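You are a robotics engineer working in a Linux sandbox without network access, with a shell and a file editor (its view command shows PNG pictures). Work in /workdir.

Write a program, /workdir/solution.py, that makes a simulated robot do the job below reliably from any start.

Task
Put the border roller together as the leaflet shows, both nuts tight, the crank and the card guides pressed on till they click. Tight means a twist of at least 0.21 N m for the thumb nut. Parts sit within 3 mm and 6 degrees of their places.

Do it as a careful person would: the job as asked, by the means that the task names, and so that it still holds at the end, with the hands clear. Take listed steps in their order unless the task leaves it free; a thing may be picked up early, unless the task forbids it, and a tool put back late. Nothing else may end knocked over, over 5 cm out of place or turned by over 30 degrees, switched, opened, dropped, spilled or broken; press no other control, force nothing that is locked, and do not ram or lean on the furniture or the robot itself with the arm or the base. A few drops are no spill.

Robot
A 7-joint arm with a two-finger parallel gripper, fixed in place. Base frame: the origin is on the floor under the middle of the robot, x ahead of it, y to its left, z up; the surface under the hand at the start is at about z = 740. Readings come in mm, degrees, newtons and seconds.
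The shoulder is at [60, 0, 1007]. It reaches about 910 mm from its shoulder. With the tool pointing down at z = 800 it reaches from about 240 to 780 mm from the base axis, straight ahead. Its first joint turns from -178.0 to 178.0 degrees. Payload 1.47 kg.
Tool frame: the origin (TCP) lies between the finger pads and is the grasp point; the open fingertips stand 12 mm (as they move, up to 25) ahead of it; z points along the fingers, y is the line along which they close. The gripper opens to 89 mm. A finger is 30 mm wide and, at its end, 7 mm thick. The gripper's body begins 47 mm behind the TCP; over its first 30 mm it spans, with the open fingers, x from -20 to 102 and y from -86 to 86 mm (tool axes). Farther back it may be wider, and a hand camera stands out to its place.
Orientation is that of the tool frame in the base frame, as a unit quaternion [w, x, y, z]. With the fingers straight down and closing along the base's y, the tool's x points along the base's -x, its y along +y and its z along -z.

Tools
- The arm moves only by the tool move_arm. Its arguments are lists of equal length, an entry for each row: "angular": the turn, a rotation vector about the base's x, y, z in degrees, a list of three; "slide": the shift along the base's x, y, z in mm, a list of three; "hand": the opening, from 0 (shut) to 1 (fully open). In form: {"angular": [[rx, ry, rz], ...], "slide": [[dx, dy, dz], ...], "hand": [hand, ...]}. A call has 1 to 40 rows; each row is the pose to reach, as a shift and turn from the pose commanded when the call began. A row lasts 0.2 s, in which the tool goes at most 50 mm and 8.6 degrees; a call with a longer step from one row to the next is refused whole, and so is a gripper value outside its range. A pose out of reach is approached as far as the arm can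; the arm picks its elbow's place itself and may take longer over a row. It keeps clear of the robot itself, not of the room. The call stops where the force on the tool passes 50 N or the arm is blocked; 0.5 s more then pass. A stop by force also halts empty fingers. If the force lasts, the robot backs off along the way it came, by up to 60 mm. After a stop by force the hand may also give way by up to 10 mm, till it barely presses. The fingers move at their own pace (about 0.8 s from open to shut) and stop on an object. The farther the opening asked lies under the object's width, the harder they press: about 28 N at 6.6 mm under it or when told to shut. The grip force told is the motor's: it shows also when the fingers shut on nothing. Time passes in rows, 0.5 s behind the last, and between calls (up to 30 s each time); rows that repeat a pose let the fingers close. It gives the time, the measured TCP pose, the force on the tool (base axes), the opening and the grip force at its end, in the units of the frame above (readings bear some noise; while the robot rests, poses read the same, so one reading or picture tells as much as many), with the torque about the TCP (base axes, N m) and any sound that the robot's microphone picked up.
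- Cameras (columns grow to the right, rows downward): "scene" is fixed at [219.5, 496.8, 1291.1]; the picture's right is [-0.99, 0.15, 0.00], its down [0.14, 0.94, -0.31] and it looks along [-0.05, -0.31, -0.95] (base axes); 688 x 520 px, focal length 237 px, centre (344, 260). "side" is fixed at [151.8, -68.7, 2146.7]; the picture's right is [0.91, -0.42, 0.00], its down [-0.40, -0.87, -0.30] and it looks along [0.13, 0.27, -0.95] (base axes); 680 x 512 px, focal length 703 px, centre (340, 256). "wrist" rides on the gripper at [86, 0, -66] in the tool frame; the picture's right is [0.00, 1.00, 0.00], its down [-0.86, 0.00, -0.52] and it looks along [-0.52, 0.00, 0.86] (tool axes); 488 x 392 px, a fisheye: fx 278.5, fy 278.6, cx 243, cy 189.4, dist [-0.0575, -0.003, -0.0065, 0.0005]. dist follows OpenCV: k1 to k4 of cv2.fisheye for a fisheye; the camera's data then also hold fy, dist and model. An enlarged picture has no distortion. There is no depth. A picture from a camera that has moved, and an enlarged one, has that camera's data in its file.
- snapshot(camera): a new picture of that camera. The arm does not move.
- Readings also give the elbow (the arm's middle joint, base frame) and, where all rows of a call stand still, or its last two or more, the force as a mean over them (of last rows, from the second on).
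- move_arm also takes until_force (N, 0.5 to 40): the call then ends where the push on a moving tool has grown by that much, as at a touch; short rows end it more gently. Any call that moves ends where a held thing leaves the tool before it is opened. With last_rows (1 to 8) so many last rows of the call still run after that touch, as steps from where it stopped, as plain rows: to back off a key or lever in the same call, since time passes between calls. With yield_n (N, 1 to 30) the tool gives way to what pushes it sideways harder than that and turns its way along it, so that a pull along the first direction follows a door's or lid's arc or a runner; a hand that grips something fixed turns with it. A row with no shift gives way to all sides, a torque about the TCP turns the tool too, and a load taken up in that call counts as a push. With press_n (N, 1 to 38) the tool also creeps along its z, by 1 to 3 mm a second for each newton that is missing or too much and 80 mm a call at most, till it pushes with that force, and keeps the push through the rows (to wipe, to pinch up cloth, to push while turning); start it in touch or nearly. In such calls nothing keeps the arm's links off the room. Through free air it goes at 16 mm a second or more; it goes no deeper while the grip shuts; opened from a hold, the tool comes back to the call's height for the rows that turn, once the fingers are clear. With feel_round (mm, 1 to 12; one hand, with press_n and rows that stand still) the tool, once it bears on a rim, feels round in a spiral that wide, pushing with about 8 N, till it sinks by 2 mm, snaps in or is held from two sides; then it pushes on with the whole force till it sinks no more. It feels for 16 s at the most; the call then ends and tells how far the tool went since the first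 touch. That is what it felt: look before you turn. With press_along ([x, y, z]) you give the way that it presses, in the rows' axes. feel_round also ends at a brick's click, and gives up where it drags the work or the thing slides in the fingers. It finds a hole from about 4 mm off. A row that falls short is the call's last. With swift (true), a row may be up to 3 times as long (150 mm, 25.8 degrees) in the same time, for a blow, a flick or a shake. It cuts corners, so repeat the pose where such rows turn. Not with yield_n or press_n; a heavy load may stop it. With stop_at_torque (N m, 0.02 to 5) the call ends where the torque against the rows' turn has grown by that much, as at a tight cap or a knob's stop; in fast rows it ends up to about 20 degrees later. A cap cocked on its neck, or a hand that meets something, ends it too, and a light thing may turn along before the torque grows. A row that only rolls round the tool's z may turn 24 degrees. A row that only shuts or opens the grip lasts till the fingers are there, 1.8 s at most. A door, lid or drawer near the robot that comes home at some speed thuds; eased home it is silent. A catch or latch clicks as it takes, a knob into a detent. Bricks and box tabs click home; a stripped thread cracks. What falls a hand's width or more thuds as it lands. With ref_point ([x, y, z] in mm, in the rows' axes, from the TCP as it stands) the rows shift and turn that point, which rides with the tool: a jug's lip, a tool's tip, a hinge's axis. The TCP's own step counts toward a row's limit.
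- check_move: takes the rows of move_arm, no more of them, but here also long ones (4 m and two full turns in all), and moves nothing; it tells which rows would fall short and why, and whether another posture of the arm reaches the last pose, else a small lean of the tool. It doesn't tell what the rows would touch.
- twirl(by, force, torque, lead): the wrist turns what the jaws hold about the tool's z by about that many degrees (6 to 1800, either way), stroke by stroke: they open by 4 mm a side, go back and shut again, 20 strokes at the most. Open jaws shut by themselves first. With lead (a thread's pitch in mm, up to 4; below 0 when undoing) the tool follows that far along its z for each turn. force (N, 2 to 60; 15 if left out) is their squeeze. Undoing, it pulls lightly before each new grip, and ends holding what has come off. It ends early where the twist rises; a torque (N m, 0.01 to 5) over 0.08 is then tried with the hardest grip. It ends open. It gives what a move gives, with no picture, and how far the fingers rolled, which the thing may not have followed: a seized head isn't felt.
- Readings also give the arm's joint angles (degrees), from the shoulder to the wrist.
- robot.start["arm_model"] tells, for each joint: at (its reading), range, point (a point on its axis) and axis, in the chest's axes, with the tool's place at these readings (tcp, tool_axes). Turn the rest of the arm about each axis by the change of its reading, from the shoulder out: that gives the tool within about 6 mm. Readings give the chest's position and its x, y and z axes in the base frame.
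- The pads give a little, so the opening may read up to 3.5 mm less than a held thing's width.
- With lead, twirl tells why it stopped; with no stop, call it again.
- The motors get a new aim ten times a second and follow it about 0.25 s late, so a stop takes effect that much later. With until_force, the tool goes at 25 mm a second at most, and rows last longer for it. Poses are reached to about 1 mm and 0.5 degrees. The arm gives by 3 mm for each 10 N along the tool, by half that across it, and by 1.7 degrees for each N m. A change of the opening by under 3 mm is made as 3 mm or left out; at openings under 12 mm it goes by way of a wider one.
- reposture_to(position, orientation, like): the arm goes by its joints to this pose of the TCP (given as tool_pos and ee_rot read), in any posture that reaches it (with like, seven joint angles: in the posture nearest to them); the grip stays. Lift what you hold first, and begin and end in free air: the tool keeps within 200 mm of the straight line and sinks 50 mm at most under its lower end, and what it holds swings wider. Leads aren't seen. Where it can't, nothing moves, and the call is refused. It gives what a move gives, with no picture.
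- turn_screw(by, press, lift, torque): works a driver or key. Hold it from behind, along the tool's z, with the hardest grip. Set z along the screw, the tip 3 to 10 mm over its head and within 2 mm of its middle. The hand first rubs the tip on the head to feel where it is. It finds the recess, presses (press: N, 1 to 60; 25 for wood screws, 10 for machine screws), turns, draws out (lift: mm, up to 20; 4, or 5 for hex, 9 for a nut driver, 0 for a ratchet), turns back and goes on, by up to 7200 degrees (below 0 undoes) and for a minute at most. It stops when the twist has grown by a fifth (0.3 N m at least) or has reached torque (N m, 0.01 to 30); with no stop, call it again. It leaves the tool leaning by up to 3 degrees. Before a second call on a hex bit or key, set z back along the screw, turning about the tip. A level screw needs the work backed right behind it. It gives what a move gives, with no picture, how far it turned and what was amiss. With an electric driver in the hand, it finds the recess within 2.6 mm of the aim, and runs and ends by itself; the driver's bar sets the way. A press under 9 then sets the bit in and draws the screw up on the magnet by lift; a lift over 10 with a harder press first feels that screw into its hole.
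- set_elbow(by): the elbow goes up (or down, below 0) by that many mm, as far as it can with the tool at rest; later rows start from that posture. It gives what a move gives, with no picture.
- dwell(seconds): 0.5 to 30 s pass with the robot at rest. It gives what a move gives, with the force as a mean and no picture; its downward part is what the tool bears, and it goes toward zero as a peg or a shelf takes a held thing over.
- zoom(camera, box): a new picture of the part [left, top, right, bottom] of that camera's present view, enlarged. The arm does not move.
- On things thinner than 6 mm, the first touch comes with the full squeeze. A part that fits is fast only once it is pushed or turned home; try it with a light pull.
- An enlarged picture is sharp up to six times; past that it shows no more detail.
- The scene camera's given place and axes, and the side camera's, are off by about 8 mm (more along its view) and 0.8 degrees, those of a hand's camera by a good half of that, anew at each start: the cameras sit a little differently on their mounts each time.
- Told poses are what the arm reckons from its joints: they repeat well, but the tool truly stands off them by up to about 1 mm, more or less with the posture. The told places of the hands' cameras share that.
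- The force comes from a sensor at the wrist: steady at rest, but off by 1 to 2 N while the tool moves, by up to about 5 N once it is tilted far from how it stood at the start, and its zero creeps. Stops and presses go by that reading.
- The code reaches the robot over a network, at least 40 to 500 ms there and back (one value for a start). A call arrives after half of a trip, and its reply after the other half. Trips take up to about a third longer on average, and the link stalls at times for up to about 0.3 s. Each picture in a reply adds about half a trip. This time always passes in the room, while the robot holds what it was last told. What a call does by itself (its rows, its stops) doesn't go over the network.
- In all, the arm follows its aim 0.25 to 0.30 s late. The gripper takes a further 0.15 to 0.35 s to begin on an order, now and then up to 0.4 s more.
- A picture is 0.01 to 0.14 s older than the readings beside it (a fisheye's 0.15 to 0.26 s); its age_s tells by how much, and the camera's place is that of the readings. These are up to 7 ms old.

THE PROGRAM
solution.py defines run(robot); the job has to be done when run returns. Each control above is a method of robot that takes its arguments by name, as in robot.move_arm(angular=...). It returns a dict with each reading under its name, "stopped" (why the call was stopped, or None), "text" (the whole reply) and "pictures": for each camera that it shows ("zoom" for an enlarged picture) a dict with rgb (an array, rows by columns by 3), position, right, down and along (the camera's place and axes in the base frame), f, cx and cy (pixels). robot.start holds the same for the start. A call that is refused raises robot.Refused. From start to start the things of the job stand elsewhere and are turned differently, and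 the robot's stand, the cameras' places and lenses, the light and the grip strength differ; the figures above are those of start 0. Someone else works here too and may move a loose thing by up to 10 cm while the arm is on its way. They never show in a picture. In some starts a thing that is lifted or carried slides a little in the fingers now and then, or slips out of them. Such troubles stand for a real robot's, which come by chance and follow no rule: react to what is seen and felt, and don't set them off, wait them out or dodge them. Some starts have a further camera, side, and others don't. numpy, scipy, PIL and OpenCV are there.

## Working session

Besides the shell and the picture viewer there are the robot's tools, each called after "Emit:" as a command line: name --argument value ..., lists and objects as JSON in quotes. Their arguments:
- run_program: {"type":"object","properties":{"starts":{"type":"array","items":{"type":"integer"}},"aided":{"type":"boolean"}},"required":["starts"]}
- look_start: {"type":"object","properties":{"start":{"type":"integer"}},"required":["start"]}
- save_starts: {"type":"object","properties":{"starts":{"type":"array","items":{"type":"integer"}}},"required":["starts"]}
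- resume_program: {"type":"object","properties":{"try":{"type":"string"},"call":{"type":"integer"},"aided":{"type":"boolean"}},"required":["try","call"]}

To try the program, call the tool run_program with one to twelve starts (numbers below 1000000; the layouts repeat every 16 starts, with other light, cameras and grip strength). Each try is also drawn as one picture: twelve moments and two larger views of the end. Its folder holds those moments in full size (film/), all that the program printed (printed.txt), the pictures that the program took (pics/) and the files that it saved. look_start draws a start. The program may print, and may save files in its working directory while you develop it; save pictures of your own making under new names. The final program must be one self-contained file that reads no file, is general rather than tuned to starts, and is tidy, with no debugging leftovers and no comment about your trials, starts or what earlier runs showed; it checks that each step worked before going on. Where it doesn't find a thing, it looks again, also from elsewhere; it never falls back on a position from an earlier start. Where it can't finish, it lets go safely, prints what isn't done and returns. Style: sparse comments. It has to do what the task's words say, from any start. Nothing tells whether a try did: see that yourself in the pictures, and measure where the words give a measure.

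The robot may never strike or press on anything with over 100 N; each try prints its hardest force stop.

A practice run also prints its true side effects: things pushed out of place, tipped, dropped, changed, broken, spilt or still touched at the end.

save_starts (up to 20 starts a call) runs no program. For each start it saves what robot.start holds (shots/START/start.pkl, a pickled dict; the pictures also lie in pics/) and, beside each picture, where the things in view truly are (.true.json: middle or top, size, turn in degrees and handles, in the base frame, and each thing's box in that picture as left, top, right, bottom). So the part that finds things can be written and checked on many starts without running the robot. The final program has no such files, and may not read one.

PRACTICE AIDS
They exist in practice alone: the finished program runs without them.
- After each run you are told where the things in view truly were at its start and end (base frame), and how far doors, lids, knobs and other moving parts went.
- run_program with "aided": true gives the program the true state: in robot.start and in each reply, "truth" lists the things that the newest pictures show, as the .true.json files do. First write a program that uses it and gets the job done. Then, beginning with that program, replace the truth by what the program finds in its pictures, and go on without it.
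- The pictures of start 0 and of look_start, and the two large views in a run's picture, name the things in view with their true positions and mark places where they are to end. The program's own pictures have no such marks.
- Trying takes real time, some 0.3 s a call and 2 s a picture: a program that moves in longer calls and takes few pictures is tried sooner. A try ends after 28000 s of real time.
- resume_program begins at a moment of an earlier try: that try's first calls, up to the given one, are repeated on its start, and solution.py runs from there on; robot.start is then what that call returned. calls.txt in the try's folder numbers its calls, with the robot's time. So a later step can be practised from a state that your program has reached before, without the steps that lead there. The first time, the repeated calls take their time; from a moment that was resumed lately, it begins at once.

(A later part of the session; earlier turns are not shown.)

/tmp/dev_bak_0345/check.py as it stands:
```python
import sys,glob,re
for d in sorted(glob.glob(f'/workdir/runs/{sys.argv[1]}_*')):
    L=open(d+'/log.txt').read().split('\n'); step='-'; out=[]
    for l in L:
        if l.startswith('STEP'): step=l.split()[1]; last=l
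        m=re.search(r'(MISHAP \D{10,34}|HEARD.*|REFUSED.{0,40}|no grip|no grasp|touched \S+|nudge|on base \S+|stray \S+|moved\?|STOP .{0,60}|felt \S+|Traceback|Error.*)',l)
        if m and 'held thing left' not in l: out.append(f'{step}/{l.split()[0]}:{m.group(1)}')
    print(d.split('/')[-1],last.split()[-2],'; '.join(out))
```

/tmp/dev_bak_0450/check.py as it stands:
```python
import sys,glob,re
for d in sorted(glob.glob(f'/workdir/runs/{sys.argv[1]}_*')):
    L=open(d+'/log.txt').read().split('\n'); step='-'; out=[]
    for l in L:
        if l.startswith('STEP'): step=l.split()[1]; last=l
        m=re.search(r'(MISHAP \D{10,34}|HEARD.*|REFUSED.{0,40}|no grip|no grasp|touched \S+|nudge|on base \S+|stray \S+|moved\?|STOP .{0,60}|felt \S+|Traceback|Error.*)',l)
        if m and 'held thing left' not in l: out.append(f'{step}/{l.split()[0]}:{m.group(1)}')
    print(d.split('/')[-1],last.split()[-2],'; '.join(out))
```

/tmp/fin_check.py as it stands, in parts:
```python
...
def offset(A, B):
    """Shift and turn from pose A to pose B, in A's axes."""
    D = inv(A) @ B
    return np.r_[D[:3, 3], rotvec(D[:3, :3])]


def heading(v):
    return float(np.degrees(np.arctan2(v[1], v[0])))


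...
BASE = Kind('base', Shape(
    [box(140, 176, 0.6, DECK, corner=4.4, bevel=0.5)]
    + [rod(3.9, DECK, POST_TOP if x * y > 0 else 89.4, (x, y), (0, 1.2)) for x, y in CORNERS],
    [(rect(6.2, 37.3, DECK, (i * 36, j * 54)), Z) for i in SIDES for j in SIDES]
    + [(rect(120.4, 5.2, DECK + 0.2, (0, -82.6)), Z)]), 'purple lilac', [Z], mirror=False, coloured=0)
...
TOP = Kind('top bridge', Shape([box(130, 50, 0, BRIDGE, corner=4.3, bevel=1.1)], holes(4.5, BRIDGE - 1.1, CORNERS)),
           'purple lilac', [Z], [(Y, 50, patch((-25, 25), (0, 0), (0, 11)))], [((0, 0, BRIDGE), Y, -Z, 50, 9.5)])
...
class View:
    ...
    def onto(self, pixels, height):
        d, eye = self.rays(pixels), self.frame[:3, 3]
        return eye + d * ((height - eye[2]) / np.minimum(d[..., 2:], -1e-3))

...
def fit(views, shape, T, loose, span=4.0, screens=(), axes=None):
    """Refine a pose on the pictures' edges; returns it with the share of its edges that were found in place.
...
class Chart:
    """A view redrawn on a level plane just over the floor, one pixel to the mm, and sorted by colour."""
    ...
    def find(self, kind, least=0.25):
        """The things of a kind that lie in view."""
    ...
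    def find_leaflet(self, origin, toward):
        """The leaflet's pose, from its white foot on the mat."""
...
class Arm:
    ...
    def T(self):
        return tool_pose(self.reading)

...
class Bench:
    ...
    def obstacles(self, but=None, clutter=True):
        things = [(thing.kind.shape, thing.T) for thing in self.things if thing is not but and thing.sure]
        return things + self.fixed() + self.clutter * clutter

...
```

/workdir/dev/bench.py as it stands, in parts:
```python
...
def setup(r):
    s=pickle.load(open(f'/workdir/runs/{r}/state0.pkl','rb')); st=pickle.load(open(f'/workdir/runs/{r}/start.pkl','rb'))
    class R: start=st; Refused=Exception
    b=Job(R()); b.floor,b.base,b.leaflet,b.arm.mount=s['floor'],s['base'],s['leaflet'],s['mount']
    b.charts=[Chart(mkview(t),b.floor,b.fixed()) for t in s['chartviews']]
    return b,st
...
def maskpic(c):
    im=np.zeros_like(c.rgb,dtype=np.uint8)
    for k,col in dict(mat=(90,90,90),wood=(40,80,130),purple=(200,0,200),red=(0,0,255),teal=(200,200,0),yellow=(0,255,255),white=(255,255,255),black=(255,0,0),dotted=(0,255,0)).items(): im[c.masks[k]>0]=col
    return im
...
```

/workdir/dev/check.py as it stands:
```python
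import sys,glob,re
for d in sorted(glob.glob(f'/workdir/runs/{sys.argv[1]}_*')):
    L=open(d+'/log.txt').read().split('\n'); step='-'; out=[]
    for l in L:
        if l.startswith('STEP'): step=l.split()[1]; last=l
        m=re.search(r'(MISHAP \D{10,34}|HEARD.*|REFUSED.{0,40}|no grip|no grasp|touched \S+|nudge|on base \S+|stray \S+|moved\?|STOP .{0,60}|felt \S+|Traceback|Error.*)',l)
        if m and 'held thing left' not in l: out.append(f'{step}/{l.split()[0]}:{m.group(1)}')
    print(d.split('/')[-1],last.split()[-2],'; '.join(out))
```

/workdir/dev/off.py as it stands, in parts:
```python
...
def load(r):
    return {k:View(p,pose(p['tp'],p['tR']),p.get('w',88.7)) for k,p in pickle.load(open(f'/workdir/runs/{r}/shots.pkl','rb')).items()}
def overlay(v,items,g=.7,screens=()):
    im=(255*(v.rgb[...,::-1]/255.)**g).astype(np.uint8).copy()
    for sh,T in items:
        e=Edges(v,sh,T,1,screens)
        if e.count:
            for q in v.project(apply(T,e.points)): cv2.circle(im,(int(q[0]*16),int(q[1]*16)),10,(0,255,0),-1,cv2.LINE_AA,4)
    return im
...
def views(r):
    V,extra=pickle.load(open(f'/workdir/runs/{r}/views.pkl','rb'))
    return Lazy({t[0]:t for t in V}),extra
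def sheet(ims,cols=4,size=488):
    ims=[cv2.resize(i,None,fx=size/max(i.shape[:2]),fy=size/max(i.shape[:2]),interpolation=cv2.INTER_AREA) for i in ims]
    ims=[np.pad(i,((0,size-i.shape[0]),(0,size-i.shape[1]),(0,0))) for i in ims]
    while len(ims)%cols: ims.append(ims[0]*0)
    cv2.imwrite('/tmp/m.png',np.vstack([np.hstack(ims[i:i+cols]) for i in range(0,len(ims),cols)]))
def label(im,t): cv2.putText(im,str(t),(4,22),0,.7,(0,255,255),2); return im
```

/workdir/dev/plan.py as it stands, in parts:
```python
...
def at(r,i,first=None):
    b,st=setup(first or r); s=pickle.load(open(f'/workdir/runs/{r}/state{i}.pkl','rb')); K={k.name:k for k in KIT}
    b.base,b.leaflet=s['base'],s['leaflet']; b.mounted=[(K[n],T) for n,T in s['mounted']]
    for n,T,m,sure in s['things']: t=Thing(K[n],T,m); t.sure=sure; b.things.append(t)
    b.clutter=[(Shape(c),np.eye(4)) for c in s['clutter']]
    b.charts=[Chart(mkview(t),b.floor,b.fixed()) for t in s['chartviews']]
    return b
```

Emit:
run_program --starts '[143,155,156,157,158,159,160,161,162,163,164,165]' --aided false

```text
start 143: the program ran to its end; ended at 1422 s after 661 calls; force stops 0; side effects: none; picture: runs/039_start143/film.png
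truly, at the start (base frame, mm): roller base middle [513.0, 298.0, 798.0], turned -80.0 degrees; bearing block middle [593.0, 540.0, 759.0], turned -116.0 degrees; bearing block middle [307.0, 516.0, 759.0], turned 31.0 degrees; bearing block middle [187.0, 550.0, 758.0], turned 161.0 degrees; bearing block middle [366.0, 635.0, 759.0], turned -59.0 degrees; pressure pad middle [703.0, 329.0, 750.0], turned -60.0 degrees; pressure pad middle [656.0, -11.0, 750.0], turned -176.0 degrees; plain roller middle [689.0, 144.0, 766.0], turned 42.0 degrees; dotted roller middle [739.0, 179.0, 766.0], turned 42.0 degrees; feed table middle [436.0, 477.0, 766.0], turned 102.0 degrees; exit table middle [236.0, 689.0, 760.0], turned -144.0 degrees; top bridge middle [462.0, 580.0, 752.0], turned -48.0 degrees; card guide middle [654.0, 340.0, 753.0], turned 172.0 degrees; card guide middle [396.0, 385.0, 753.0], turned 17.0 degrees; thumb nut middle [814.0, 84.0, 755.0], turned 78.0 degrees; thumb nut middle [749.0, 42.0, 755.0], turned 54.0 degrees
truly, at the end (base frame, mm): roller base middle [514.0, 298.0, 798.0], turned -80.0 degrees; bearing block middle [504.0, 353.0, 777.0], turned 100.0 degrees; bearing block middle [524.0, 245.0, 777.0], turned 100.0 degrees; bearing block middle [524.0, 245.0, 804.0], turned 100.0 degrees; bearing block middle [504.0, 353.0, 804.0], turned 100.0 degrees; pressure pad middle [504.0, 352.0, 821.0], turned 101.0 degrees; pressure pad middle [524.0, 245.0, 821.0], turned -80.0 degrees; plain roller middle [514.0, 299.0, 785.0], turned 10.0 degrees; dotted roller middle [515.0, 291.0, 811.0], turned -169.0 degrees; feed table middle [461.0, 289.0, 777.0], turned -79.0 degrees; exit table middle [567.0, 308.0, 777.0], turned -80.0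 degrees; top bridge middle [514.0, 298.0, 831.0], turned 100.0 degrees; card guide middle [465.0, 265.0, 803.0], turned 25.0 degrees; card guide middle [456.0, 313.0, 803.0], turned -7.0 degrees; thumb nut middle [540.0, 247.0, 846.0], turned -90.0 degrees; thumb nut middle [487.0, 349.0, 846.0], turned 86.0 degrees
DONE

start 155: the program ran to its end; ended at 1359 s after 580 calls; force stops 0; side effects: none; picture: runs/039_start155/film.png
truly, at the start (base frame, mm): roller base middle [437.0, 256.0, 798.0], turned 139.0 degrees; bearing block middle [423.0, 401.0, 759.0], turned 166.0 degrees; bearing block middle [162.0, 555.0, 759.0], turned 120.0 degrees; bearing block middle [123.0, 472.0, 759.0], turned -4.0 degrees; bearing block middle [292.0, 466.0, 759.0], turned 128.0 degrees; pressure pad middle [516.0, 185.0, 750.0], turned 153.0 degrees; pressure pad middle [761.0, 174.0, 750.0], turned 60.0 degrees; plain roller middle [585.0, 111.0, 766.0], turned 45.0 degrees; dotted roller middle [633.0, 147.0, 766.0], turned 45.0 degrees; feed table middle [336.0, 356.0, 766.0], turned 20.0 degrees; exit table middle [239.0, 502.0, 766.0], turned 72.0 degrees; top bridge middle [340.0, 537.0, 752.0], turned -45.0 degrees; card guide middle [330.0, 438.0, 753.0], turned 28.0 degrees; card guide middle [555.0, 311.0, 753.0], turned -132.0 degrees; thumb nut middle [653.0, 14.0, 755.0], turned 160.0 degrees; thumb nut middle [536.0, -26.0, 755.0], turned 132.0 degrees
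truly, at the end (base frame, mm): roller base middle [437.0, 256.0, 798.0], turned 139.0 degrees; bearing block middle [479.0, 220.0, 777.0], turned -41.0 degrees; bearing block middle [395.0, 292.0, 804.0], turned -41.0 degrees; bearing block middle [479.0, 220.0, 804.0], turned -41.0 degrees; bearing block middle [395.0, 292.0, 777.0], turned -41.0 degrees; pressure pad middle [395.0, 292.0, 821.0], turned -41.0 degrees; pressure pad middle [478.0, 220.0, 821.0], turned 139.0 degrees; plain roller middle [438.0, 256.0, 785.0], turned 49.0 degrees; dotted roller middle [431.0, 261.0, 811.0], turned -131.0 degrees; feed table middle [472.0, 297.0, 777.0], turned -41.0 degrees; exit table middle [401.0, 215.0, 777.0], turned 139.0 degrees; top bridge middle [437.0, 256.0, 831.0], turned 139.0 degrees; card guide middle [454.0, 312.0, 803.0], turned 70.0 degrees; card guide middle [490.0, 281.0, 803.0], turned 28.0 degrees; thumb nut middle [490.0, 233.0, 846.0], turned 127.0 degrees; thumb nut middle [384.0, 279.0, 846.0], turned 18.0 degrees
DONE

start 156: the program ran to its end; ended at 1321 s after 598 calls; force stops 0; side effects: none; picture: runs/039_start156/film.png
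truly, at the start (base frame, mm): roller base middle [507.0, 203.0, 798.0], turned -143.0 degrees; bearing block middle [430.0, 82.0, 759.0], turned 59.0 degrees; bearing block middle [276.0, 405.0, 759.0], turned -151.0 degrees; bearing block middle [155.0, 313.0, 759.0], turned -38.0 degrees; bearing block middle [193.0, 432.0, 759.0], turned -141.0 degrees; pressure pad middle [231.0, 223.0, 750.0], turned -160.0 degrees; pressure pad middle [695.0, -109.0, 750.0], turned 179.0 degrees; plain roller middle [611.0, 16.0, 766.0], turned 43.0 degrees; dotted roller middle [661.0, 51.0, 766.0], turned 43.0 degrees; feed table middle [331.0, 317.0, 766.0], turned -126.0 degrees; exit table middle [236.0, 488.0, 766.0], turned 78.0 degrees; top bridge middle [406.0, 456.0, 752.0], turned -6.0 degrees; card guide middle [413.0, 157.0, 753.0], turned 71.0 degrees; card guide middle [339.0, 101.0, 753.0], turned 106.0 degrees; thumb nut middle [714.0, 63.0, 755.0], turned 43.0 degrees; thumb nut middle [771.0, -30.0, 755.0], turned -119.0 degrees
truly, at the end (base frame, mm): roller base middle [507.0, 203.0, 798.0], turned -142.0 degrees; bearing block middle [551.0, 237.0, 804.0], turned -142.0 degrees; bearing block middle [551.0, 237.0, 777.0], turned -142.0 degrees; bearing block middle [463.0, 170.0, 804.0], turned -141.0 degrees; bearing block middle [464.0, 170.0, 777.0], turned -142.0 degrees; pressure pad middle [550.0, 237.0, 821.0], turned -142.0 degrees; pressure pad middle [463.0, 170.0, 821.0], turned -143.0 degrees; plain roller middle [507.0, 203.0, 785.0], turned 127.0 degrees; dotted roller middle [501.0, 199.0, 811.0], turned 128.0 degrees; feed table middle [474.0, 246.0, 777.0], turned -142.0 degrees; exit table middle [540.0, 161.0, 777.0], turned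 38.0 degrees; top bridge middle [507.0, 203.0, 831.0], turned 38.0 degrees; card guide middle [455.0, 231.0, 803.0], turned 148.0 degrees; card guide middle [493.0, 261.0, 803.0], turned 78.0 degrees; thumb nut middle [474.0, 156.0, 846.0], turned -135.0 degrees; thumb nut middle [540.0, 250.0, 846.0], turned 85.0 degrees
DONE

start 157: the program ran to its end; ended at 1754 s after 710 calls; force stops 0; side effects: none; picture: runs/039_start157/film.png
truly, at the start (base frame, mm): roller base middle [457.0, -111.0, 798.0], turned -90.0 degrees; bearing block middle [328.0, -219.0, 759.0], turned 123.0 degrees; bearing block middle [372.0, 62.0, 759.0], turned 42.0 degrees; bearing block middle [335.0, 274.0, 758.0], turned -47.0 degrees; bearing block middle [270.0, 165.0, 759.0], turned 14.0 degrees; pressure pad middle [583.0, -237.0, 750.0], turned 149.0 degrees; pressure pad middle [398.0, -488.0, 750.0], turned 160.0 degrees; plain roller middle [411.0, -361.0, 766.0], turned 0.0 degrees; dotted roller middle [471.0, -370.0, 766.0], turned 0.0 degrees; feed table middle [282.0, -32.0, 766.0], turned 98.0 degrees; exit table middle [447.0, 172.0, 766.0], turned 100.0 degrees; top bridge middle [629.0, 130.0, 752.0], turned 3.0 degrees; card guide middle [516.0, -292.0, 753.0], turned 135.0 degrees; card guide middle [524.0, 18.0, 753.0], turned -34.0 degrees; thumb nut middle [298.0, -444.0, 755.0], turned -137.0 degrees; thumb nut middle [503.0, -483.0, 755.0], turned -119.0 degrees
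truly, at the end (base frame, mm): roller base middle [457.0, -111.0, 798.0], turned -90.0 degrees; bearing block middle [458.0, -57.0, 777.0], turned 90.0 degrees; bearing block middle [457.0, -167.0, 804.0], turned -90.0 degrees; bearing block middle [458.0, -56.0, 804.0], turned -90.0 degrees; pressure pad middle [457.0, -166.0, 821.0], turned 91.0 degrees; pressure pad middle [458.0, -56.0, 821.0], turned 90.0 degrees; plain roller middle [458.0, -112.0, 785.0], turned 180.0 degrees; dotted roller middle [458.0, -119.0, 811.0], turned 180.0 degrees; feed table middle [404.0, -111.0, 777.0], turned -90.0 degrees; exit table middle [512.0, -111.0, 777.0], turned -90.0 degrees; top bridge middle [458.0, -112.0, 831.0], turned 90.0 degrees; card guide middle [404.0, -135.0, 803.0], turned -42.0 degrees; card guide middle [404.0, -87.0, 803.0], turned -16.0 degrees; thumb nut middle [441.0, -56.0, 846.0], turned 97.0 degrees; thumb nut middle [474.0, -166.0, 846.0], turned 122.0 degrees; roller crank middle [457.0, -204.0, 791.0], turned 178.0 degrees
With the bearing block: the part slipped out of the fingers.
DONE

start 158: the program ran to its end; ended at 1470 s after 648 calls; force stops 0; side effects: none; picture: runs/039_start158/film.png
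truly, at the start (base frame, mm): roller base middle [264.0, 445.0, 798.0], turned -48.0 degrees; bearing block middle [274.0, 596.0, 759.0], turned -53.0 degrees; bearing block middle [-6.0, 487.0, 759.0], turned 90.0 degrees; bearing block middle [25.0, 572.0, 759.0], turned 46.0 degrees; bearing block middle [-31.0, 550.0, 759.0], turned 74.0 degrees; pressure pad middle [314.0, 235.0, 750.0], turned -170.0 degrees; pressure pad middle [617.0, 347.0, 750.0], turned 168.0 degrees; plain roller middle [399.0, 230.0, 766.0], turned 42.0 degrees; dotted roller middle [449.0, 264.0, 766.0], turned 42.0 degrees; feed table middle [168.0, 535.0, 766.0], turned -30.0 degrees; exit table middle [-91.0, 632.0, 763.0], turned 101.0 degrees; top bridge middle [95.0, 696.0, 752.0], turned -36.0 degrees; card guide middle [410.0, 528.0, 753.0], turned -46.0 degrees; card guide middle [153.0, 309.0, 753.0], turned 62.0 degrees; thumb nut middle [346.0, 90.0, 755.0], turned -48.0 degrees; thumb nut middle [472.0, 110.0, 755.0], turned 176.0 degrees
truly, at the end (base frame, mm): roller base middle [264.0, 445.0, 798.0], turned -48.0 degrees; bearing block middle [227.0, 486.0, 777.0], turned -48.0 degrees; bearing block middle [227.0, 486.0, 804.0], turned 132.0 degrees; bearing block middle [301.0, 405.0, 777.0], turned 133.0 degrees; bearing block middle [301.0, 405.0, 804.0], turned 132.0 degrees; pressure pad middle [301.0, 405.0, 821.0], turned 133.0 degrees; pressure pad middle [226.0, 485.0, 821.0], turned -47.0 degrees; plain roller middle [264.0, 446.0, 785.0], turned 43.0 degrees; dotted roller middle [269.0, 440.0, 811.0], turned 43.0 degrees; feed table middle [224.0, 409.0, 777.0], turned -48.0 degrees; exit table middle [304.0, 482.0, 777.0], turned -48.0 degrees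; top bridge middle [264.0, 446.0, 831.0], turned -47.0 degrees; card guide middle [240.0, 392.0, 803.0], turned -139.0 degrees; card guide middle [208.0, 427.0, 803.0], turned 1.0 degrees; thumb nut middle [313.0, 416.0, 846.0], turned 180.0 degrees; thumb nut middle [214.0, 474.0, 846.0], turned -33.0 degrees
DONE

start 159: the program ran to its end; ended at 1678 s after 734 calls; force stops 0; side effects: none; picture: runs/039_start159/film.png
truly, at the start (base frame, mm): roller base middle [513.0, 298.0, 798.0], turned -80.0 degrees; bearing block middle [593.0, 540.0, 759.0], turned -116.0 degrees; bearing block middle [307.0, 516.0, 759.0], turned 31.0 degrees; bearing block middle [187.0, 550.0, 758.0], turned 161.0 degrees; bearing block middle [366.0, 635.0, 759.0], turned -59.0 degrees; pressure pad middle [703.0, 329.0, 750.0], turned -60.0 degrees; pressure pad middle [656.0, -11.0, 750.0], turned -176.0 degrees; plain roller middle [689.0, 144.0, 766.0], turned 42.0 degrees; dotted roller middle [739.0, 179.0, 766.0], turned 42.0 degrees; feed table middle [436.0, 477.0, 766.0], turned 102.0 degrees; exit table middle [236.0, 689.0, 760.0], turned -144.0 degrees; top bridge middle [462.0, 580.0, 752.0], turned -48.0 degrees; card guide middle [654.0, 340.0, 753.0], turned 172.0 degrees; card guide middle [396.0, 385.0, 753.0], turned 17.0 degrees; thumb nut middle [814.0, 84.0, 755.0], turned 78.0 degrees; thumb nut middle [749.0, 42.0, 755.0], turned 54.0 degrees
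truly, at the end (base frame, mm): roller base middle [513.0, 298.0, 798.0], turned -80.0 degrees; bearing block middle [524.0, 244.0, 777.0], turned 100.0 degrees; bearing block middle [504.0, 352.0, 777.0], turned -79.0 degrees; bearing block middle [523.0, 244.0, 804.0], turned 100.0 degrees; bearing block middle [504.0, 352.0, 804.0], turned -80.0 degrees; pressure pad middle [503.0, 352.0, 821.0], turned -80.0 degrees; pressure pad middle [523.0, 243.0, 821.0], turned 100.0 degrees; plain roller middle [514.0, 299.0, 785.0], turned 10.0 degrees; dotted roller middle [515.0, 291.0, 811.0], turned 10.0 degrees; feed table middle [460.0, 289.0, 777.0], turned -80.0 degrees; exit table middle [567.0, 308.0, 777.0], turned -80.0 degrees; top bridge middle [514.0, 298.0, 831.0], turned -79.0 degrees; card guide middle [465.0, 265.0, 803.0], turned 31.0 degrees; card guide middle [456.0, 312.0, 803.0], turned 171.0 degrees; thumb nut middle [487.0, 349.0, 846.0], turned -58.0 degrees; thumb nut middle [540.0, 247.0, 846.0], turned 165.0 degrees
With the pressure pad: the part slipped out of the fingers.
With the top bridge: the part slipped out of the fingers.
DONE

start 160: the program ran to its end; ended at 1433 s after 575 calls; force stops 0; side effects: none; picture: runs/039_start160/film.png
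truly, at the start (base frame, mm): roller base middle [359.0, 303.0, 798.0], turned 52.0 degrees; bearing block middle [354.0, 506.0, 759.0], turned -23.0 degrees; bearing block middle [87.0, 451.0, 759.0], turned 80.0 degrees; bearing block middle [59.0, 399.0, 759.0], turned -124.0 degrees; bearing block middle [27.0, 495.0, 759.0], turned -95.0 degrees; pressure pad middle [178.0, 303.0, 750.0], turned 30.0 degrees; pressure pad middle [563.0, -14.0, 750.0], turned -49.0 degrees; plain roller middle [497.0, 129.0, 766.0], turned 45.0 degrees; dotted roller middle [546.0, 166.0, 766.0], turned 45.0 degrees; feed table middle [255.0, 418.0, 766.0], turned 140.0 degrees; exit table middle [112.0, 562.0, 766.0], turned 89.0 degrees; top bridge middle [243.0, 648.0, 752.0], turned 54.0 degrees; card guide middle [154.0, 358.0, 753.0], turned 138.0 degrees; card guide middle [486.0, 332.0, 753.0], turned -136.0 degrees; thumb nut middle [463.0, -35.0, 755.0], turned 153.0 degrees; thumb nut middle [480.0, 32.0, 755.0], turned 71.0 degrees
truly, at the end (base frame, mm): roller base middle [359.0, 304.0, 798.0], turned 52.0 degrees; bearing block middle [394.0, 347.0, 777.0], turned -129.0 degrees; bearing block middle [325.0, 260.0, 804.0], turned 51.0 degrees; bearing block middle [326.0, 261.0, 777.0], turned -128.0 degrees; bearing block middle [394.0, 347.0, 804.0], turned -129.0 degrees; pressure pad middle [325.0, 261.0, 821.0], turned -128.0 degrees; pressure pad middle [394.0, 347.0, 821.0], turned -128.0 degrees; plain roller middle [360.0, 303.0, 785.0], turned -39.0 degrees; dotted roller middle [364.0, 309.0, 811.0], turned -38.0 degrees; feed table middle [402.0, 270.0, 777.0], turned -128.0 degrees; exit table middle [317.0, 337.0, 777.0], turned 52.0 degrees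; top bridge middle [360.0, 303.0, 831.0], turned 52.0 degrees; card guide middle [417.0, 289.0, 803.0], turned 42.0 degrees; card guide middle [387.0, 251.0, 803.0], turned -34.0 degrees; thumb nut middle [380.0, 357.0, 846.0], turned 32.0 degrees; thumb nut middle [339.0, 250.0, 846.0], turned -88.0 degrees
Looking over the bench: the base is not to be seen.
DONE

start 161: the program ran to its end; ended at 1332 s after 569 calls; force stops 0; side effects: none; picture: runs/039_start161/film.png
truly, at the start (base frame, mm): roller base middle [376.0, 348.0, 798.0], turned -45.0 degrees; bearing block middle [271.0, 442.0, 759.0], turned -80.0 degrees; bearing block middle [140.0, 609.0, 759.0], turned 59.0 degrees; bearing block middle [67.0, 413.0, 759.0], turned -156.0 degrees; bearing block middle [190.0, 421.0, 759.0], turned -128.0 degrees; pressure pad middle [314.0, 168.0, 750.0], turned -69.0 degrees; pressure pad middle [492.0, 78.0, 750.0], turned 138.0 degrees; plain roller middle [520.0, 138.0, 766.0], turned 45.0 degrees; dotted roller middle [568.0, 175.0, 766.0], turned 45.0 degrees; feed table middle [253.0, 269.0, 766.0], turned 107.0 degrees; exit table middle [53.0, 552.0, 763.0], turned 135.0 degrees; top bridge middle [259.0, 606.0, 752.0], turned -28.0 degrees; card guide middle [611.0, 306.0, 753.0], turned 123.0 degrees; card guide middle [367.0, 467.0, 753.0], turned -69.0 degrees; thumb nut middle [465.0, 21.0, 755.0], turned 161.0 degrees; thumb nut middle [588.0, -19.0, 749.0], turned 74.0 degrees
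truly, at the end (base frame, mm): roller base middle [376.0, 348.0, 798.0], turned -45.0 degrees; bearing block middle [415.0, 309.0, 777.0], turned 135.0 degrees; bearing block middle [415.0, 309.0, 804.0], turned 135.0 degrees; bearing block middle [338.0, 387.0, 777.0], turned -45.0 degrees; bearing block middle [338.0, 387.0, 804.0], turned 135.0 degrees; pressure pad middle [337.0, 387.0, 821.0], turned -45.0 degrees; pressure pad middle [415.0, 309.0, 821.0], turned 134.0 degrees; plain roller middle [376.0, 349.0, 785.0], turned -135.0 degrees; dotted roller middle [382.0, 343.0, 811.0], turned 45.0 degrees; feed table middle [338.0, 310.0, 777.0], turned -45.0 degrees; exit table middle [415.0, 386.0, 777.0], turned 135.0 degrees; top bridge middle [377.0, 348.0, 831.0], turned -45.0 degrees; card guide middle [321.0, 327.0, 803.0], turned -179.0 degrees; card guide middle [355.0, 293.0, 803.0], turned 24.0 degrees; thumb nut middle [325.0, 375.0, 846.0], turned -99.0 degrees; thumb nut middle [427.0, 321.0, 846.0], turned 40.0 degrees
DONE

start 162: the program ran to its end; ended at 1302 s after 618 calls; force stops 0; side effects: none; picture: runs/039_start162/film.png
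truly, at the start (base frame, mm): roller base middle [433.0, 336.0, 798.0], turned 134.0 degrees; bearing block middle [397.0, 525.0, 759.0], turned -98.0 degrees; bearing block middle [72.0, 589.0, 758.0], turned 70.0 degrees; bearing block middle [125.0, 426.0, 759.0], turned 148.0 degrees; bearing block middle [116.0, 519.0, 759.0], turned 35.0 degrees; pressure pad middle [415.0, 166.0, 750.0], turned -50.0 degrees; pressure pad middle [692.0, 112.0, 750.0], turned -79.0 degrees; plain roller middle [544.0, 156.0, 766.0], turned 46.0 degrees; dotted roller middle [592.0, 193.0, 766.0], turned 46.0 degrees; feed table middle [245.0, 380.0, 766.0], turned 135.0 degrees; exit table middle [237.0, 533.0, 766.0], turned -29.0 degrees; top bridge middle [278.0, 656.0, 752.0], turned -97.0 degrees; card guide middle [321.0, 363.0, 753.0], turned 112.0 degrees; card guide middle [367.0, 570.0, 753.0], turned -13.0 degrees; thumb nut middle [711.0, 248.0, 755.0], turned -38.0 degrees; thumb nut middle [566.0, -17.0, 755.0], turned -34.0 degrees
truly, at the end (base frame, mm): roller base middle [433.0, 336.0, 798.0], turned 133.0 degrees; bearing block middle [395.0, 376.0, 804.0], turned 134.0 degrees; bearing block middle [471.0, 297.0, 804.0], turned 134.0 degrees; bearing block middle [471.0, 297.0, 777.0], turned -46.0 degrees; bearing block middle [395.0, 377.0, 777.0], turned 134.0 degrees; pressure pad middle [471.0, 297.0, 821.0], turned -47.0 degrees; pressure pad middle [395.0, 376.0, 821.0], turned 133.0 degrees; dotted roller middle [428.0, 342.0, 811.0], turned 44.0 degrees; feed table middle [472.0, 374.0, 777.0], turned -47.0 degrees; exit table middle [393.0, 300.0, 777.0], turned -46.0 degrees; top bridge middle [433.0, 336.0, 831.0], turned -47.0 degrees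; card guide middle [489.0, 356.0, 803.0], turned 23.0 degrees; card guide middle [455.0, 391.0, 803.0], turned 57.0 degrees; thumb nut middle [483.0, 308.0, 846.0], turned -67.0 degrees; thumb nut middle [383.0, 365.0, 846.0], turned -88.0 degrees; roller crank middle [369.0, 404.0, 791.0], turned -131.0 degrees
DONE

start 163: the program ran to its end; ended at 1284 s after 667 calls; force stops 0; side effects: none; picture: runs/039_start163/film.png
truly, at the start (base frame, mm): roller base middle [399.0, 380.0, 798.0], turned -47.0 degrees; bearing block middle [476.0, 271.0, 759.0], turned -150.0 degrees; bearing block middle [235.0, 682.0, 759.0], turned -85.0 degrees; bearing block middle [42.0, 541.0, 759.0], turned 104.0 degrees; bearing block middle [221.0, 597.0, 759.0], turned 176.0 degrees; pressure pad middle [339.0, 214.0, 750.0], turned -15.0 degrees; pressure pad middle [526.0, -13.0, 750.0], turned -178.0 degrees; plain roller middle [534.0, 165.0, 766.0], turned 43.0 degrees; dotted roller middle [584.0, 199.0, 766.0], turned 43.0 degrees; feed table middle [269.0, 478.0, 766.0], turned -47.0 degrees; exit table middle [137.0, 640.0, 763.0], turned 126.0 degrees; top bridge middle [331.0, 566.0, 752.0], turned -122.0 degrees; card guide middle [385.0, 517.0, 753.0], turned -5.0 degrees; card guide middle [606.0, 340.0, 753.0], turned 151.0 degrees; thumb nut middle [701.0, 165.0, 755.0], turned -46.0 degrees; thumb nut middle [665.0, 211.0, 755.0], turned 132.0 degrees
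truly, at the end (base frame, mm): roller base middle [399.0, 380.0, 798.0], turned -47.0 degrees; bearing block middle [437.0, 340.0, 777.0], turned -47.0 degrees; bearing block middle [363.0, 420.0, 777.0], turned 133.0 degrees; bearing block middle [437.0, 339.0, 804.0], turned -48.0 degrees; bearing block middle [363.0, 420.0, 804.0], turned 133.0 degrees; pressure pad middle [362.0, 421.0, 821.0], turned 133.0 degrees; pressure pad middle [437.0, 340.0, 821.0], turned -47.0 degrees; plain roller middle [400.0, 380.0, 785.0], turned 43.0 degrees; dotted roller middle [405.0, 374.0, 811.0], turned 42.0 degrees; feed table middle [360.0, 344.0, 777.0], turned -47.0 degrees; exit table middle [439.0, 416.0, 777.0], turned 133.0 degrees; top bridge middle [331.0, 566.0, 752.0], turned -122.0 degrees; card guide middle [376.0, 326.0, 803.0], turned 64.0 degrees; card guide middle [343.0, 362.0, 803.0], turned 2.0 degrees; thumb nut middle [701.0, 165.0, 755.0], turned -46.0 degrees; thumb nut middle [665.0, 211.0, 755.0], turned 132.0 degrees
FAILED 12 Stuck('no top bridge is to be had')

start 164: the program ran to its end; ended at 1347 s after 617 calls; force stops 0; side effects: none; picture: runs/039_start164/film.png
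truly, at the start (base frame, mm): roller base middle [514.0, 330.0, 798.0], turned -47.0 degrees; bearing block middle [498.0, 165.0, 759.0], turned -134.0 degrees; bearing block middle [218.0, 554.0, 759.0], turned -145.0 degrees; bearing block middle [269.0, 433.0, 759.0], turned 113.0 degrees; bearing block middle [187.0, 483.0, 759.0], turned 57.0 degrees; pressure pad middle [711.0, 307.0, 750.0], turned 18.0 degrees; pressure pad middle [607.0, 60.0, 750.0], turned -173.0 degrees; plain roller middle [651.0, 116.0, 766.0], turned 43.0 degrees; dotted roller middle [701.0, 151.0, 766.0], turned 43.0 degrees; feed table middle [404.0, 410.0, 766.0], turned -146.0 degrees; exit table middle [341.0, 487.0, 766.0], turned 66.0 degrees; top bridge middle [431.0, 621.0, 752.0], turned -143.0 degrees; card guide middle [516.0, 467.0, 753.0], turned -73.0 degrees; card guide middle [452.0, 216.0, 753.0], turned 141.0 degrees; thumb nut middle [828.0, 183.0, 755.0], turned 64.0 degrees; thumb nut middle [627.0, -3.0, 755.0], turned -104.0 degrees
truly, at the end (base frame, mm): roller base middle [514.0, 331.0, 798.0], turned -47.0 degrees; bearing block middle [477.0, 371.0, 777.0], turned 133.0 degrees; bearing block middle [552.0, 291.0, 804.0], turned 133.0 degrees; bearing block middle [477.0, 371.0, 804.0], turned 133.0 degrees; bearing block middle [552.0, 290.0, 777.0], turned 133.0 degrees; pressure pad middle [477.0, 370.0, 821.0], turned 133.0 degrees; pressure pad middle [551.0, 290.0, 821.0], turned -47.0 degrees; plain roller middle [515.0, 331.0, 785.0], turned -137.0 degrees; dotted roller middle [520.0, 325.0, 811.0], turned -137.0 degrees; feed table middle [475.0, 294.0, 777.0], turned 133.0 degrees; exit table middle [554.0, 368.0, 777.0], turned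 -47.0 degrees; top bridge middle [514.0, 330.0, 831.0], turned 133.0 degrees; card guide middle [459.0, 311.0, 803.0], turned 0.0 degrees; card guide middle [491.0, 276.0, 803.0], turned 26.0 degrees; thumb nut middle [564.0, 302.0, 846.0], turned -57.0 degrees; thumb nut middle [464.0, 359.0, 846.0], turned 58.0 degrees
DONE

start 165: the program ran to its end; ended at 1374 s after 582 calls; force stops 0; side effects: none; picture: runs/039_start165/film.png
truly, at the start (base frame, mm): roller base middle [472.0, 302.0, 798.0], turned -44.0 degrees; bearing block middle [530.0, 193.0, 759.0], turned 161.0 degrees; bearing block middle [205.0, 363.0, 759.0], turned -54.0 degrees; bearing block middle [388.0, 596.0, 759.0], turned 79.0 degrees; bearing block middle [195.0, 452.0, 759.0], turned -165.0 degrees; pressure pad middle [533.0, 104.0, 750.0], turned -168.0 degrees; pressure pad middle [747.0, 129.0, 750.0], turned 53.0 degrees; plain roller middle [620.0, 95.0, 766.0], turned 46.0 degrees; dotted roller middle [667.0, 132.0, 766.0], turned 46.0 degrees; feed table middle [393.0, 446.0, 766.0], turned -128.0 degrees; exit table middle [79.0, 458.0, 763.0], turned 59.0 degrees; top bridge middle [189.0, 550.0, 752.0], turned -42.0 degrees; card guide middle [305.0, 279.0, 753.0], turned 11.0 degrees; card guide middle [467.0, 484.0, 753.0], turned -132.0 degrees; thumb nut middle [551.0, 9.0, 755.0], turned -38.0 degrees; thumb nut middle [672.0, -61.0, 755.0], turned 147.0 degrees
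truly, at the end (base frame, mm): roller base middle [472.0, 302.0, 798.0], turned -44.0 degrees; bearing block middle [433.0, 341.0, 777.0], turned -44.0 degrees; bearing block middle [512.0, 264.0, 777.0], turned 136.0 degrees; bearing block middle [433.0, 341.0, 804.0], turned -44.0 degrees; bearing block middle [512.0, 264.0, 804.0], turned -44.0 degrees; pressure pad middle [433.0, 341.0, 821.0], turned -44.0 degrees; pressure pad middle [512.0, 264.0, 821.0], turned 136.0 degrees; plain roller middle [473.0, 303.0, 785.0], turned -134.0 degrees; dotted roller middle [479.0, 297.0, 811.0], turned -134.0 degrees; feed table middle [435.0, 264.0, 777.0], turned 136.0 degrees; exit table middle [510.0, 341.0, 777.0], turned 136.0 degrees; top bridge middle [473.0, 302.0, 831.0], turned -44.0 degrees; card guide middle [418.0, 280.0, 803.0], turned -177.0 degrees; card guide middle [452.0, 247.0, 803.0], turned 70.0 degrees; thumb nut middle [524.0, 276.0, 846.0], turned -150.0 degrees; thumb nut middle [421.0, 328.0, 846.0], turned 50.0 degrees
DONE
```

```bash
cd /workdir/dev && python3 check.py 039
```

```text
039_start143 617 3/179:felt 0.6; 9/416:moved?; 11/480:moved?
039_start155 554 
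039_start156 568 3/145:felt -0.04; 8/382:felt 0.82; 10/437:felt -1.13; 11/460:felt -1.68; 14/527:moved?
039_start157 682 1/102:HEARD thud; 1/102:MISHAP the part slipped out of the finger; 3/234:felt 3.0; 3/242:felt 2.95; 3/251:felt 3.34; 3/258:felt 2.26; 3/265:felt 1.62; 11/576:felt -0.2; 15/707:felt 0.65
039_start158 621 0/58:moved?; 5/256:nudge; 10/478:felt 1.22
039_start159 682 4/256:felt 0.35; 10/459:felt -0.09; 11/474:nudge; 11/515:MISHAP the part slipped out of the finger; 12/564:MISHAP the part slipped out of the finger
039_start160 552 -/22:MISHAP the base is not to be seen; 7/357:felt 0.37; 10/435:felt -0.7; 11/463:felt -1.03
039_start161 543 8/351:felt 0.88; 11/447:felt -0.68
039_start162 588 7/367:felt 0.43; 9/404:moved?; 10/462:felt -0.61
039_start163 492 4/197:felt 0.98; 7/318:moved?; 11/489:felt -0.12; 12/499:moved?; 12/506:moved?; 12/513:moved?; 12/520:moved?; 12/527:moved?; 12/575:stray 0.69; 12/581:moved?; 12/645:stray 0.78; 12/651:moved?; 12/658:moved?; 12/665:moved?; 12/Traceback:Traceback
039_start164 564 15/614:felt 0.2
039_start165 556 5/204:moved?
```

```bash
cd /workdir/runs; sed -n '/STEP 12 /,$p' 039_start163/log.txt | cut -c1-170 | head -30; head -4 039_start163/log.txt | cut -c1-330; echo; sed -n '/STEP 3 /,/STEP 4 /p' 039_start157/log.txt | cut -c1-150; cat > /tmp/r4.py <<'EOF'
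import sys; sys.path.insert(0,'/workdir/dev')
from plan import *
r='039_start163'; b=at(r,12); V,_=views(r)
th=next(t for t in b.things if t.kind is TOP); ims=[]
for n in sorted(k for k in V if 492<k<515):
    v=V[n]; T,s=fit([v],TOP.shape,th.T,(6,6,.1,.2,.2,8),4,b.obstacles(th,False)); print(n,s,offset(th.T,T))
    ims.append(label(overlay(v,[(TOP.shape,T)]),n))
ims.append(label(overlay(V[sorted(k for k in V if 492<k<515)[1]],[]),'raw'))
sheet(ims[:3]+ims[-1:],4,380)
EOF
OMP_NUM_THREADS=1 python3 /tmp/r4.py
```

```text
STEP 12 top bridge 492 119
   496 examine top bridge [0.57, 0.75] (0, 1.1199212965796195) [329.05 562.06 747.31]
   499 moved? 0.35 [ 0.79 -0.1   0.03  0.03  0.03 -1.31]
   503 examine top bridge [0.74, 0.57] (0, 1.3617705653484888) [329.56 562.55 747.04]
   506 moved? 0.42 [ 1.2  -0.76  0.03  0.01 -0.03 -0.28]
   510 examine top bridge [0.74, 0.58] (0, 1.1835848947763978) [329.29 562.14 747.33]
   513 moved? 0.43 [ 0.78 -0.84  0.02  0.01  0.01 -0.28]
   517 examine top bridge [0.75, 0.69] (0, 1.3620901283667934) [329.2  562.36 747.51]
   520 moved? 0.43 [ 0.63 -0.81  0.03  0.01  0.03 -0.34]
   524 examine top bridge [0.75, 0.55] (0, 1.4759916262698274) [329.66 562.21 747.25]
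   527 moved? 0.42 [ 0.08 -0.7   0.01  0.01  0.   -0.3 ]
   575 stray 0.69 [330.92 565.41 751.93] (0, 1.9037950126952077)
   578 examine top bridge [0.57, 0.57] (0, 2.784925354712252e-05) [329.21 561.91 745.63]
   581 moved? 0.44 [ 0.94 -1.27 -0.   -0.   -0.   -0.12]
   645 stray 0.78 [330.71 565.46 752.13] (0, 0.6243443888127211)
   648 examine top bridge [0.57, 0.57] (0, 2.3287840231354886e-05) [329.2  561.88 745.63]
   651 moved? 0.43 [ 0.85 -1.15 -0.01 -0.   -0.03 -0.11]
   655 examine top bridge [0.77, 0.75] (0, 1.5235753680758064) [329.54 562.31 747.05]
   658 moved? 0.42 [ 0.26 -0.72  0.01  0.02  0.02 -0.4 ]
   662 examine top bridge [0.73, 0.56] (0, 1.5090690720033313) [329.48 562.54 747.11]
   665 moved? 0.33 [-0.51  0.    0.    0.04  0.05 -1.55]
Traceback (most recent call last):
  File "solution.py", line 2312, in run
    j.do(step)
    ~~~~^^^^^^
  File "solution.py", line 2199, in do
    self.mount(step)
    ~~~~~~~~~~^^^^^^
  File "solution.py", line 2136, in mount
    self.fetch(kind, [self.place_for(step, *grip)[1] for grip in kind.grips])

STEP 3 feed table 179 94
   184 examine feed table [0.95, 0.95, 0.69] (0, 0.4845965560103501) [283.06 -32.66 767.98]
   190 take False lean 35 0.72 [-0.69  0.36 -1.36 -0.46 -0.16 -0.1 ] [282.63 -33.47 766.63]
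   198 gripped 44.1 [-0.48  0.11  0.53 -0.09  0.28  0.05]
   203 held [-1.01 -0.54  0.03  0.   -0.04 -0.08] 0.78 0.63 [-1.4  -0.62  3.5  -0.    4.52 -0.03]
   206 laid 0.17
   214 examine feed table [1.0, 1.0, 1.0] (0, 0.00010343706446985127) [497.64  82.2  766.63]
   219 take True lean 0 0.92 [-0.6   0.1   1.32 -0.12 -0.31  0.01] [497.87  81.52 767.94]
   223 gripped 44.1 [-0.35  0.04  0.24  0.01 -0.15 -0.05]
   230 held [ 0.63  0.32  0.12  0.   -0.4   0.07] 0.93 0.73 [-0.37 -0.09  2.94 -0.11  0.07  0.01]
   231 base 0.64 [ 0.02  0.5   0.01  0.   -0.01  0.11]
   232 hover 0 [-0.21 -0.22 -0.   -0.31 -0.07 -0.1 ]
   233 seat 8.6 [-0.6  0.7 -0.1] []
   234 felt 3.0 [0.3 0.9 0.9] the tool went since the first touch: [-1.5, -0.8, -0.4] | stopped in row 3: it sank and bears again, or is held from two
   235 on 2.8
   237 held [-0.2   0.18 -0.05 -0.01  0.36  0.42] 0.92 0.72 [-0.96 -0.32  2.23 -0.47  0.95  0.78]
   238 base 0.65 [-0.16 -0.06  0.01  0.   -0.01 -0.07]
   240 hover 1.2 [-0.09 -0.37 -0.    0.25  0.22 -0.24]
   241 seat 8.95 [-0.5 -1.2  2.3] []
   242 felt 2.95 [-0.5 -0.1  1.2] the tool went since the first touch: [-0.1, -0.6, -5.7] | stopped in row 3: it sank and bears again, or is held from
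   243 on 2.95
   245 held [-0.5  -0.34  0.11 -0.01 -0.07  0.21] 0.9 0.77 [-1.13 -0.46  1.92 -0.41  0.27  0.08]
   246 base 0.63 [-0.32  0.18  0.02  0.   -0.01 -0.05]
   249 hover -1.2 [ 0.51  0.81  0.    0.24 -0.17 -0.  ]
   250 seat 2.84 [0.1 1.2 0.8] []
   251 felt 3.34 [-0.9 -2.   3. ] the tool went since the first touch: [0.4, 2.2, 0.7] {'the tool went since the first touch': [0.4, 2.2, 0.7]}
   252 on 2.64
   254 held [ 0.74  0.06  0.07 -0.    0.08 -0.12] 0.93 0.75 [-0.67 -0.14  1.56 -0.27 -1.02 -0.58]
   255 base 0.57 [-0.12  0.59 -0.   -0.   -0.   -0.6 ]
   256 hover 2.4 [-0.52 -0.5  -0.   -0.   -0.01 -0.32]
   257 seat 9.66 [ 0.   0.5 -0.4] []
   258 felt 2.26 [-0.2  0.6  0.6] the tool went since the first touch: [-2.2, -4.2, -7.3] | stopped in row 3: it sank and bears again, or is held from
   259 on 2.26
   261 held [-0.06  0.03  0.25 -0.01  0.24 -0.05] 0.93 0.7 [-1.21 -0.05  1.47 -0.34 -0.64 -0.41]
   262 base 0.65 [ 0.32 -0.69  0.    0.   -0.01  0.59]
   263 hover -2.4 [ 0.32 -0.15 -0.   -0.01  0.07 -0.18]
   264 seat 2.62 [0.1 0.8 0.7] []
   265 felt 1.62 [ 1.2 -0.3 10.4] the tool went since the first touch: [-0.6, 0.9, -0.7] {'the tool went since the first touch': [-0.6, 0.9, -0.7]}
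   269 sits None 0.9 1.0 [-0.05  0.07  0.65] 0.42
STEP 4 exit table 269 124
496 0.5681818181818182 [-1.57  0.86 -0.01 -0.01  0.02 -0.1 ]
499 0.6337209302325582 [ 0.09  0.05 -0.04 -0.01  0.08 -0.12]
503 0.5580357142857143 [-0.95  0.72 -0.01 -0.02 -0.   -0.13]
506 0.6618075801749271 [ 0.03  0.15 -0.03 -0.01  0.05 -0.1 ]
510 0.5555555555555556 [-1.45  0.72 -0.01 -0.02  0.01 -0.09]
513 0.6598837209302325 [ 0.26  0.04 -0.03 -0.01  0.05 -0.12]
```

View /tmp/m.png

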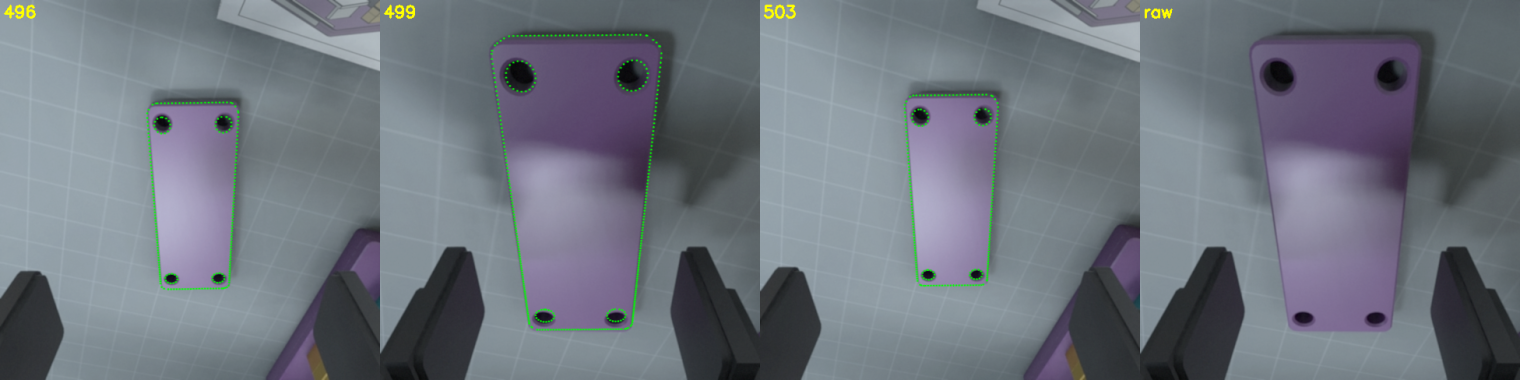

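```bash
cd /workdir/runs; head -3 039_start160/log.txt | cut -c1-200; cat > /tmp/r5.py <<'EOF'
import sys; sys.path.insert(0,'/workdir/dev')
from plan import *
r='039_start160'; V,_=views(r); ims=[]
st=pickle.load(open(f'/workdir/runs/{r}/start.pkl','rb')); arm=Arm(type('R',(),dict(start=st)))
for n in sorted(k for k in V if k<34):
    v=V[n]
    if v.dist is None: continue
    c=Chart(v,746); bs=c.find(BASE,0.1); first=heading(v.onto(v.c,746)-arm.kin.shoulder); L=c.find_leaflet(arm.kin.shoulder,first)
    print(n,[(round(t.merit,2),t.T[:2,3].round()) for t in bs],None if L is None else (L[:2,3].round(),heading(L[:,1])),round(first),c.grey)
    ims.append(label(overlay(v,[(BASE.shape,t.T) for t in bs]),n))
    if len(ims) in (1,3): ims.append(maskpic(c))
sheet(ims[:8],4,380)
EOF
OMP_NUM_THREADS=1 python3 /tmp/r5.py
```

```text
   22 MISHAP the base is not to be seen
   56 cal [0.9, 0.77, 0.88, 0.86, 0.85, 0.77] [ 90.27   5.48 -77.69  -0.34   0.43  -0.06] [359.71 303.15 746.5 ] 0.22
   82 cal [0.92, 0.78, 0.88, 0.86, 0.85, 0.78, 0.13, 0.0, 0.8, 0.74, 0.7, 0.88] [ 90.33   4.63 -77.66  -0.22   0.43  -0.62] [359.77 303.13 746.41] 0.19
4 [(0.26, array([349., 312.]))] (array([478., 462.]), 44.71862555342907) 56 [ 99.01 100.2   99.21]
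6 [(0.19, array([349., 314.]))] (array([480., 465.]), 44.844116429219504) 56 [109.46 110.93 109.79]
9 [] (array([474., 455.]), 44.52674556735348) 81 [92.43 96.17 93.75]
13 [(0.28, array([356., 313.]))] (array([478., 467.]), 45.40163472200715) 31 [104.63 104.31 102.36]
17 [(0.19, array([ 70., 825.])), (0.13, array([116., 792.]))] (array([-34., 504.]), 132.82305072785238) 111 [113.71 113.48 106.98]
22 [(0.32, array([366., 307.]))] (array([588., 364.]), 45.17202463683389) 1 [97.49 96.62 91.63]
26 [(0.26, array([349., 312.]))] (array([478., 462.]), 44.70146825247872) 56 [91.76 92.89 91.97]
28 [(0.2, array([347., 316.]))] (array([479., 466.]), 44.961027925196) 56 [108.98 107.5  107.08]
31 [] (array([473., 455.]), 44.21180695215088) 81 [93.82 97.51 95.12]
```

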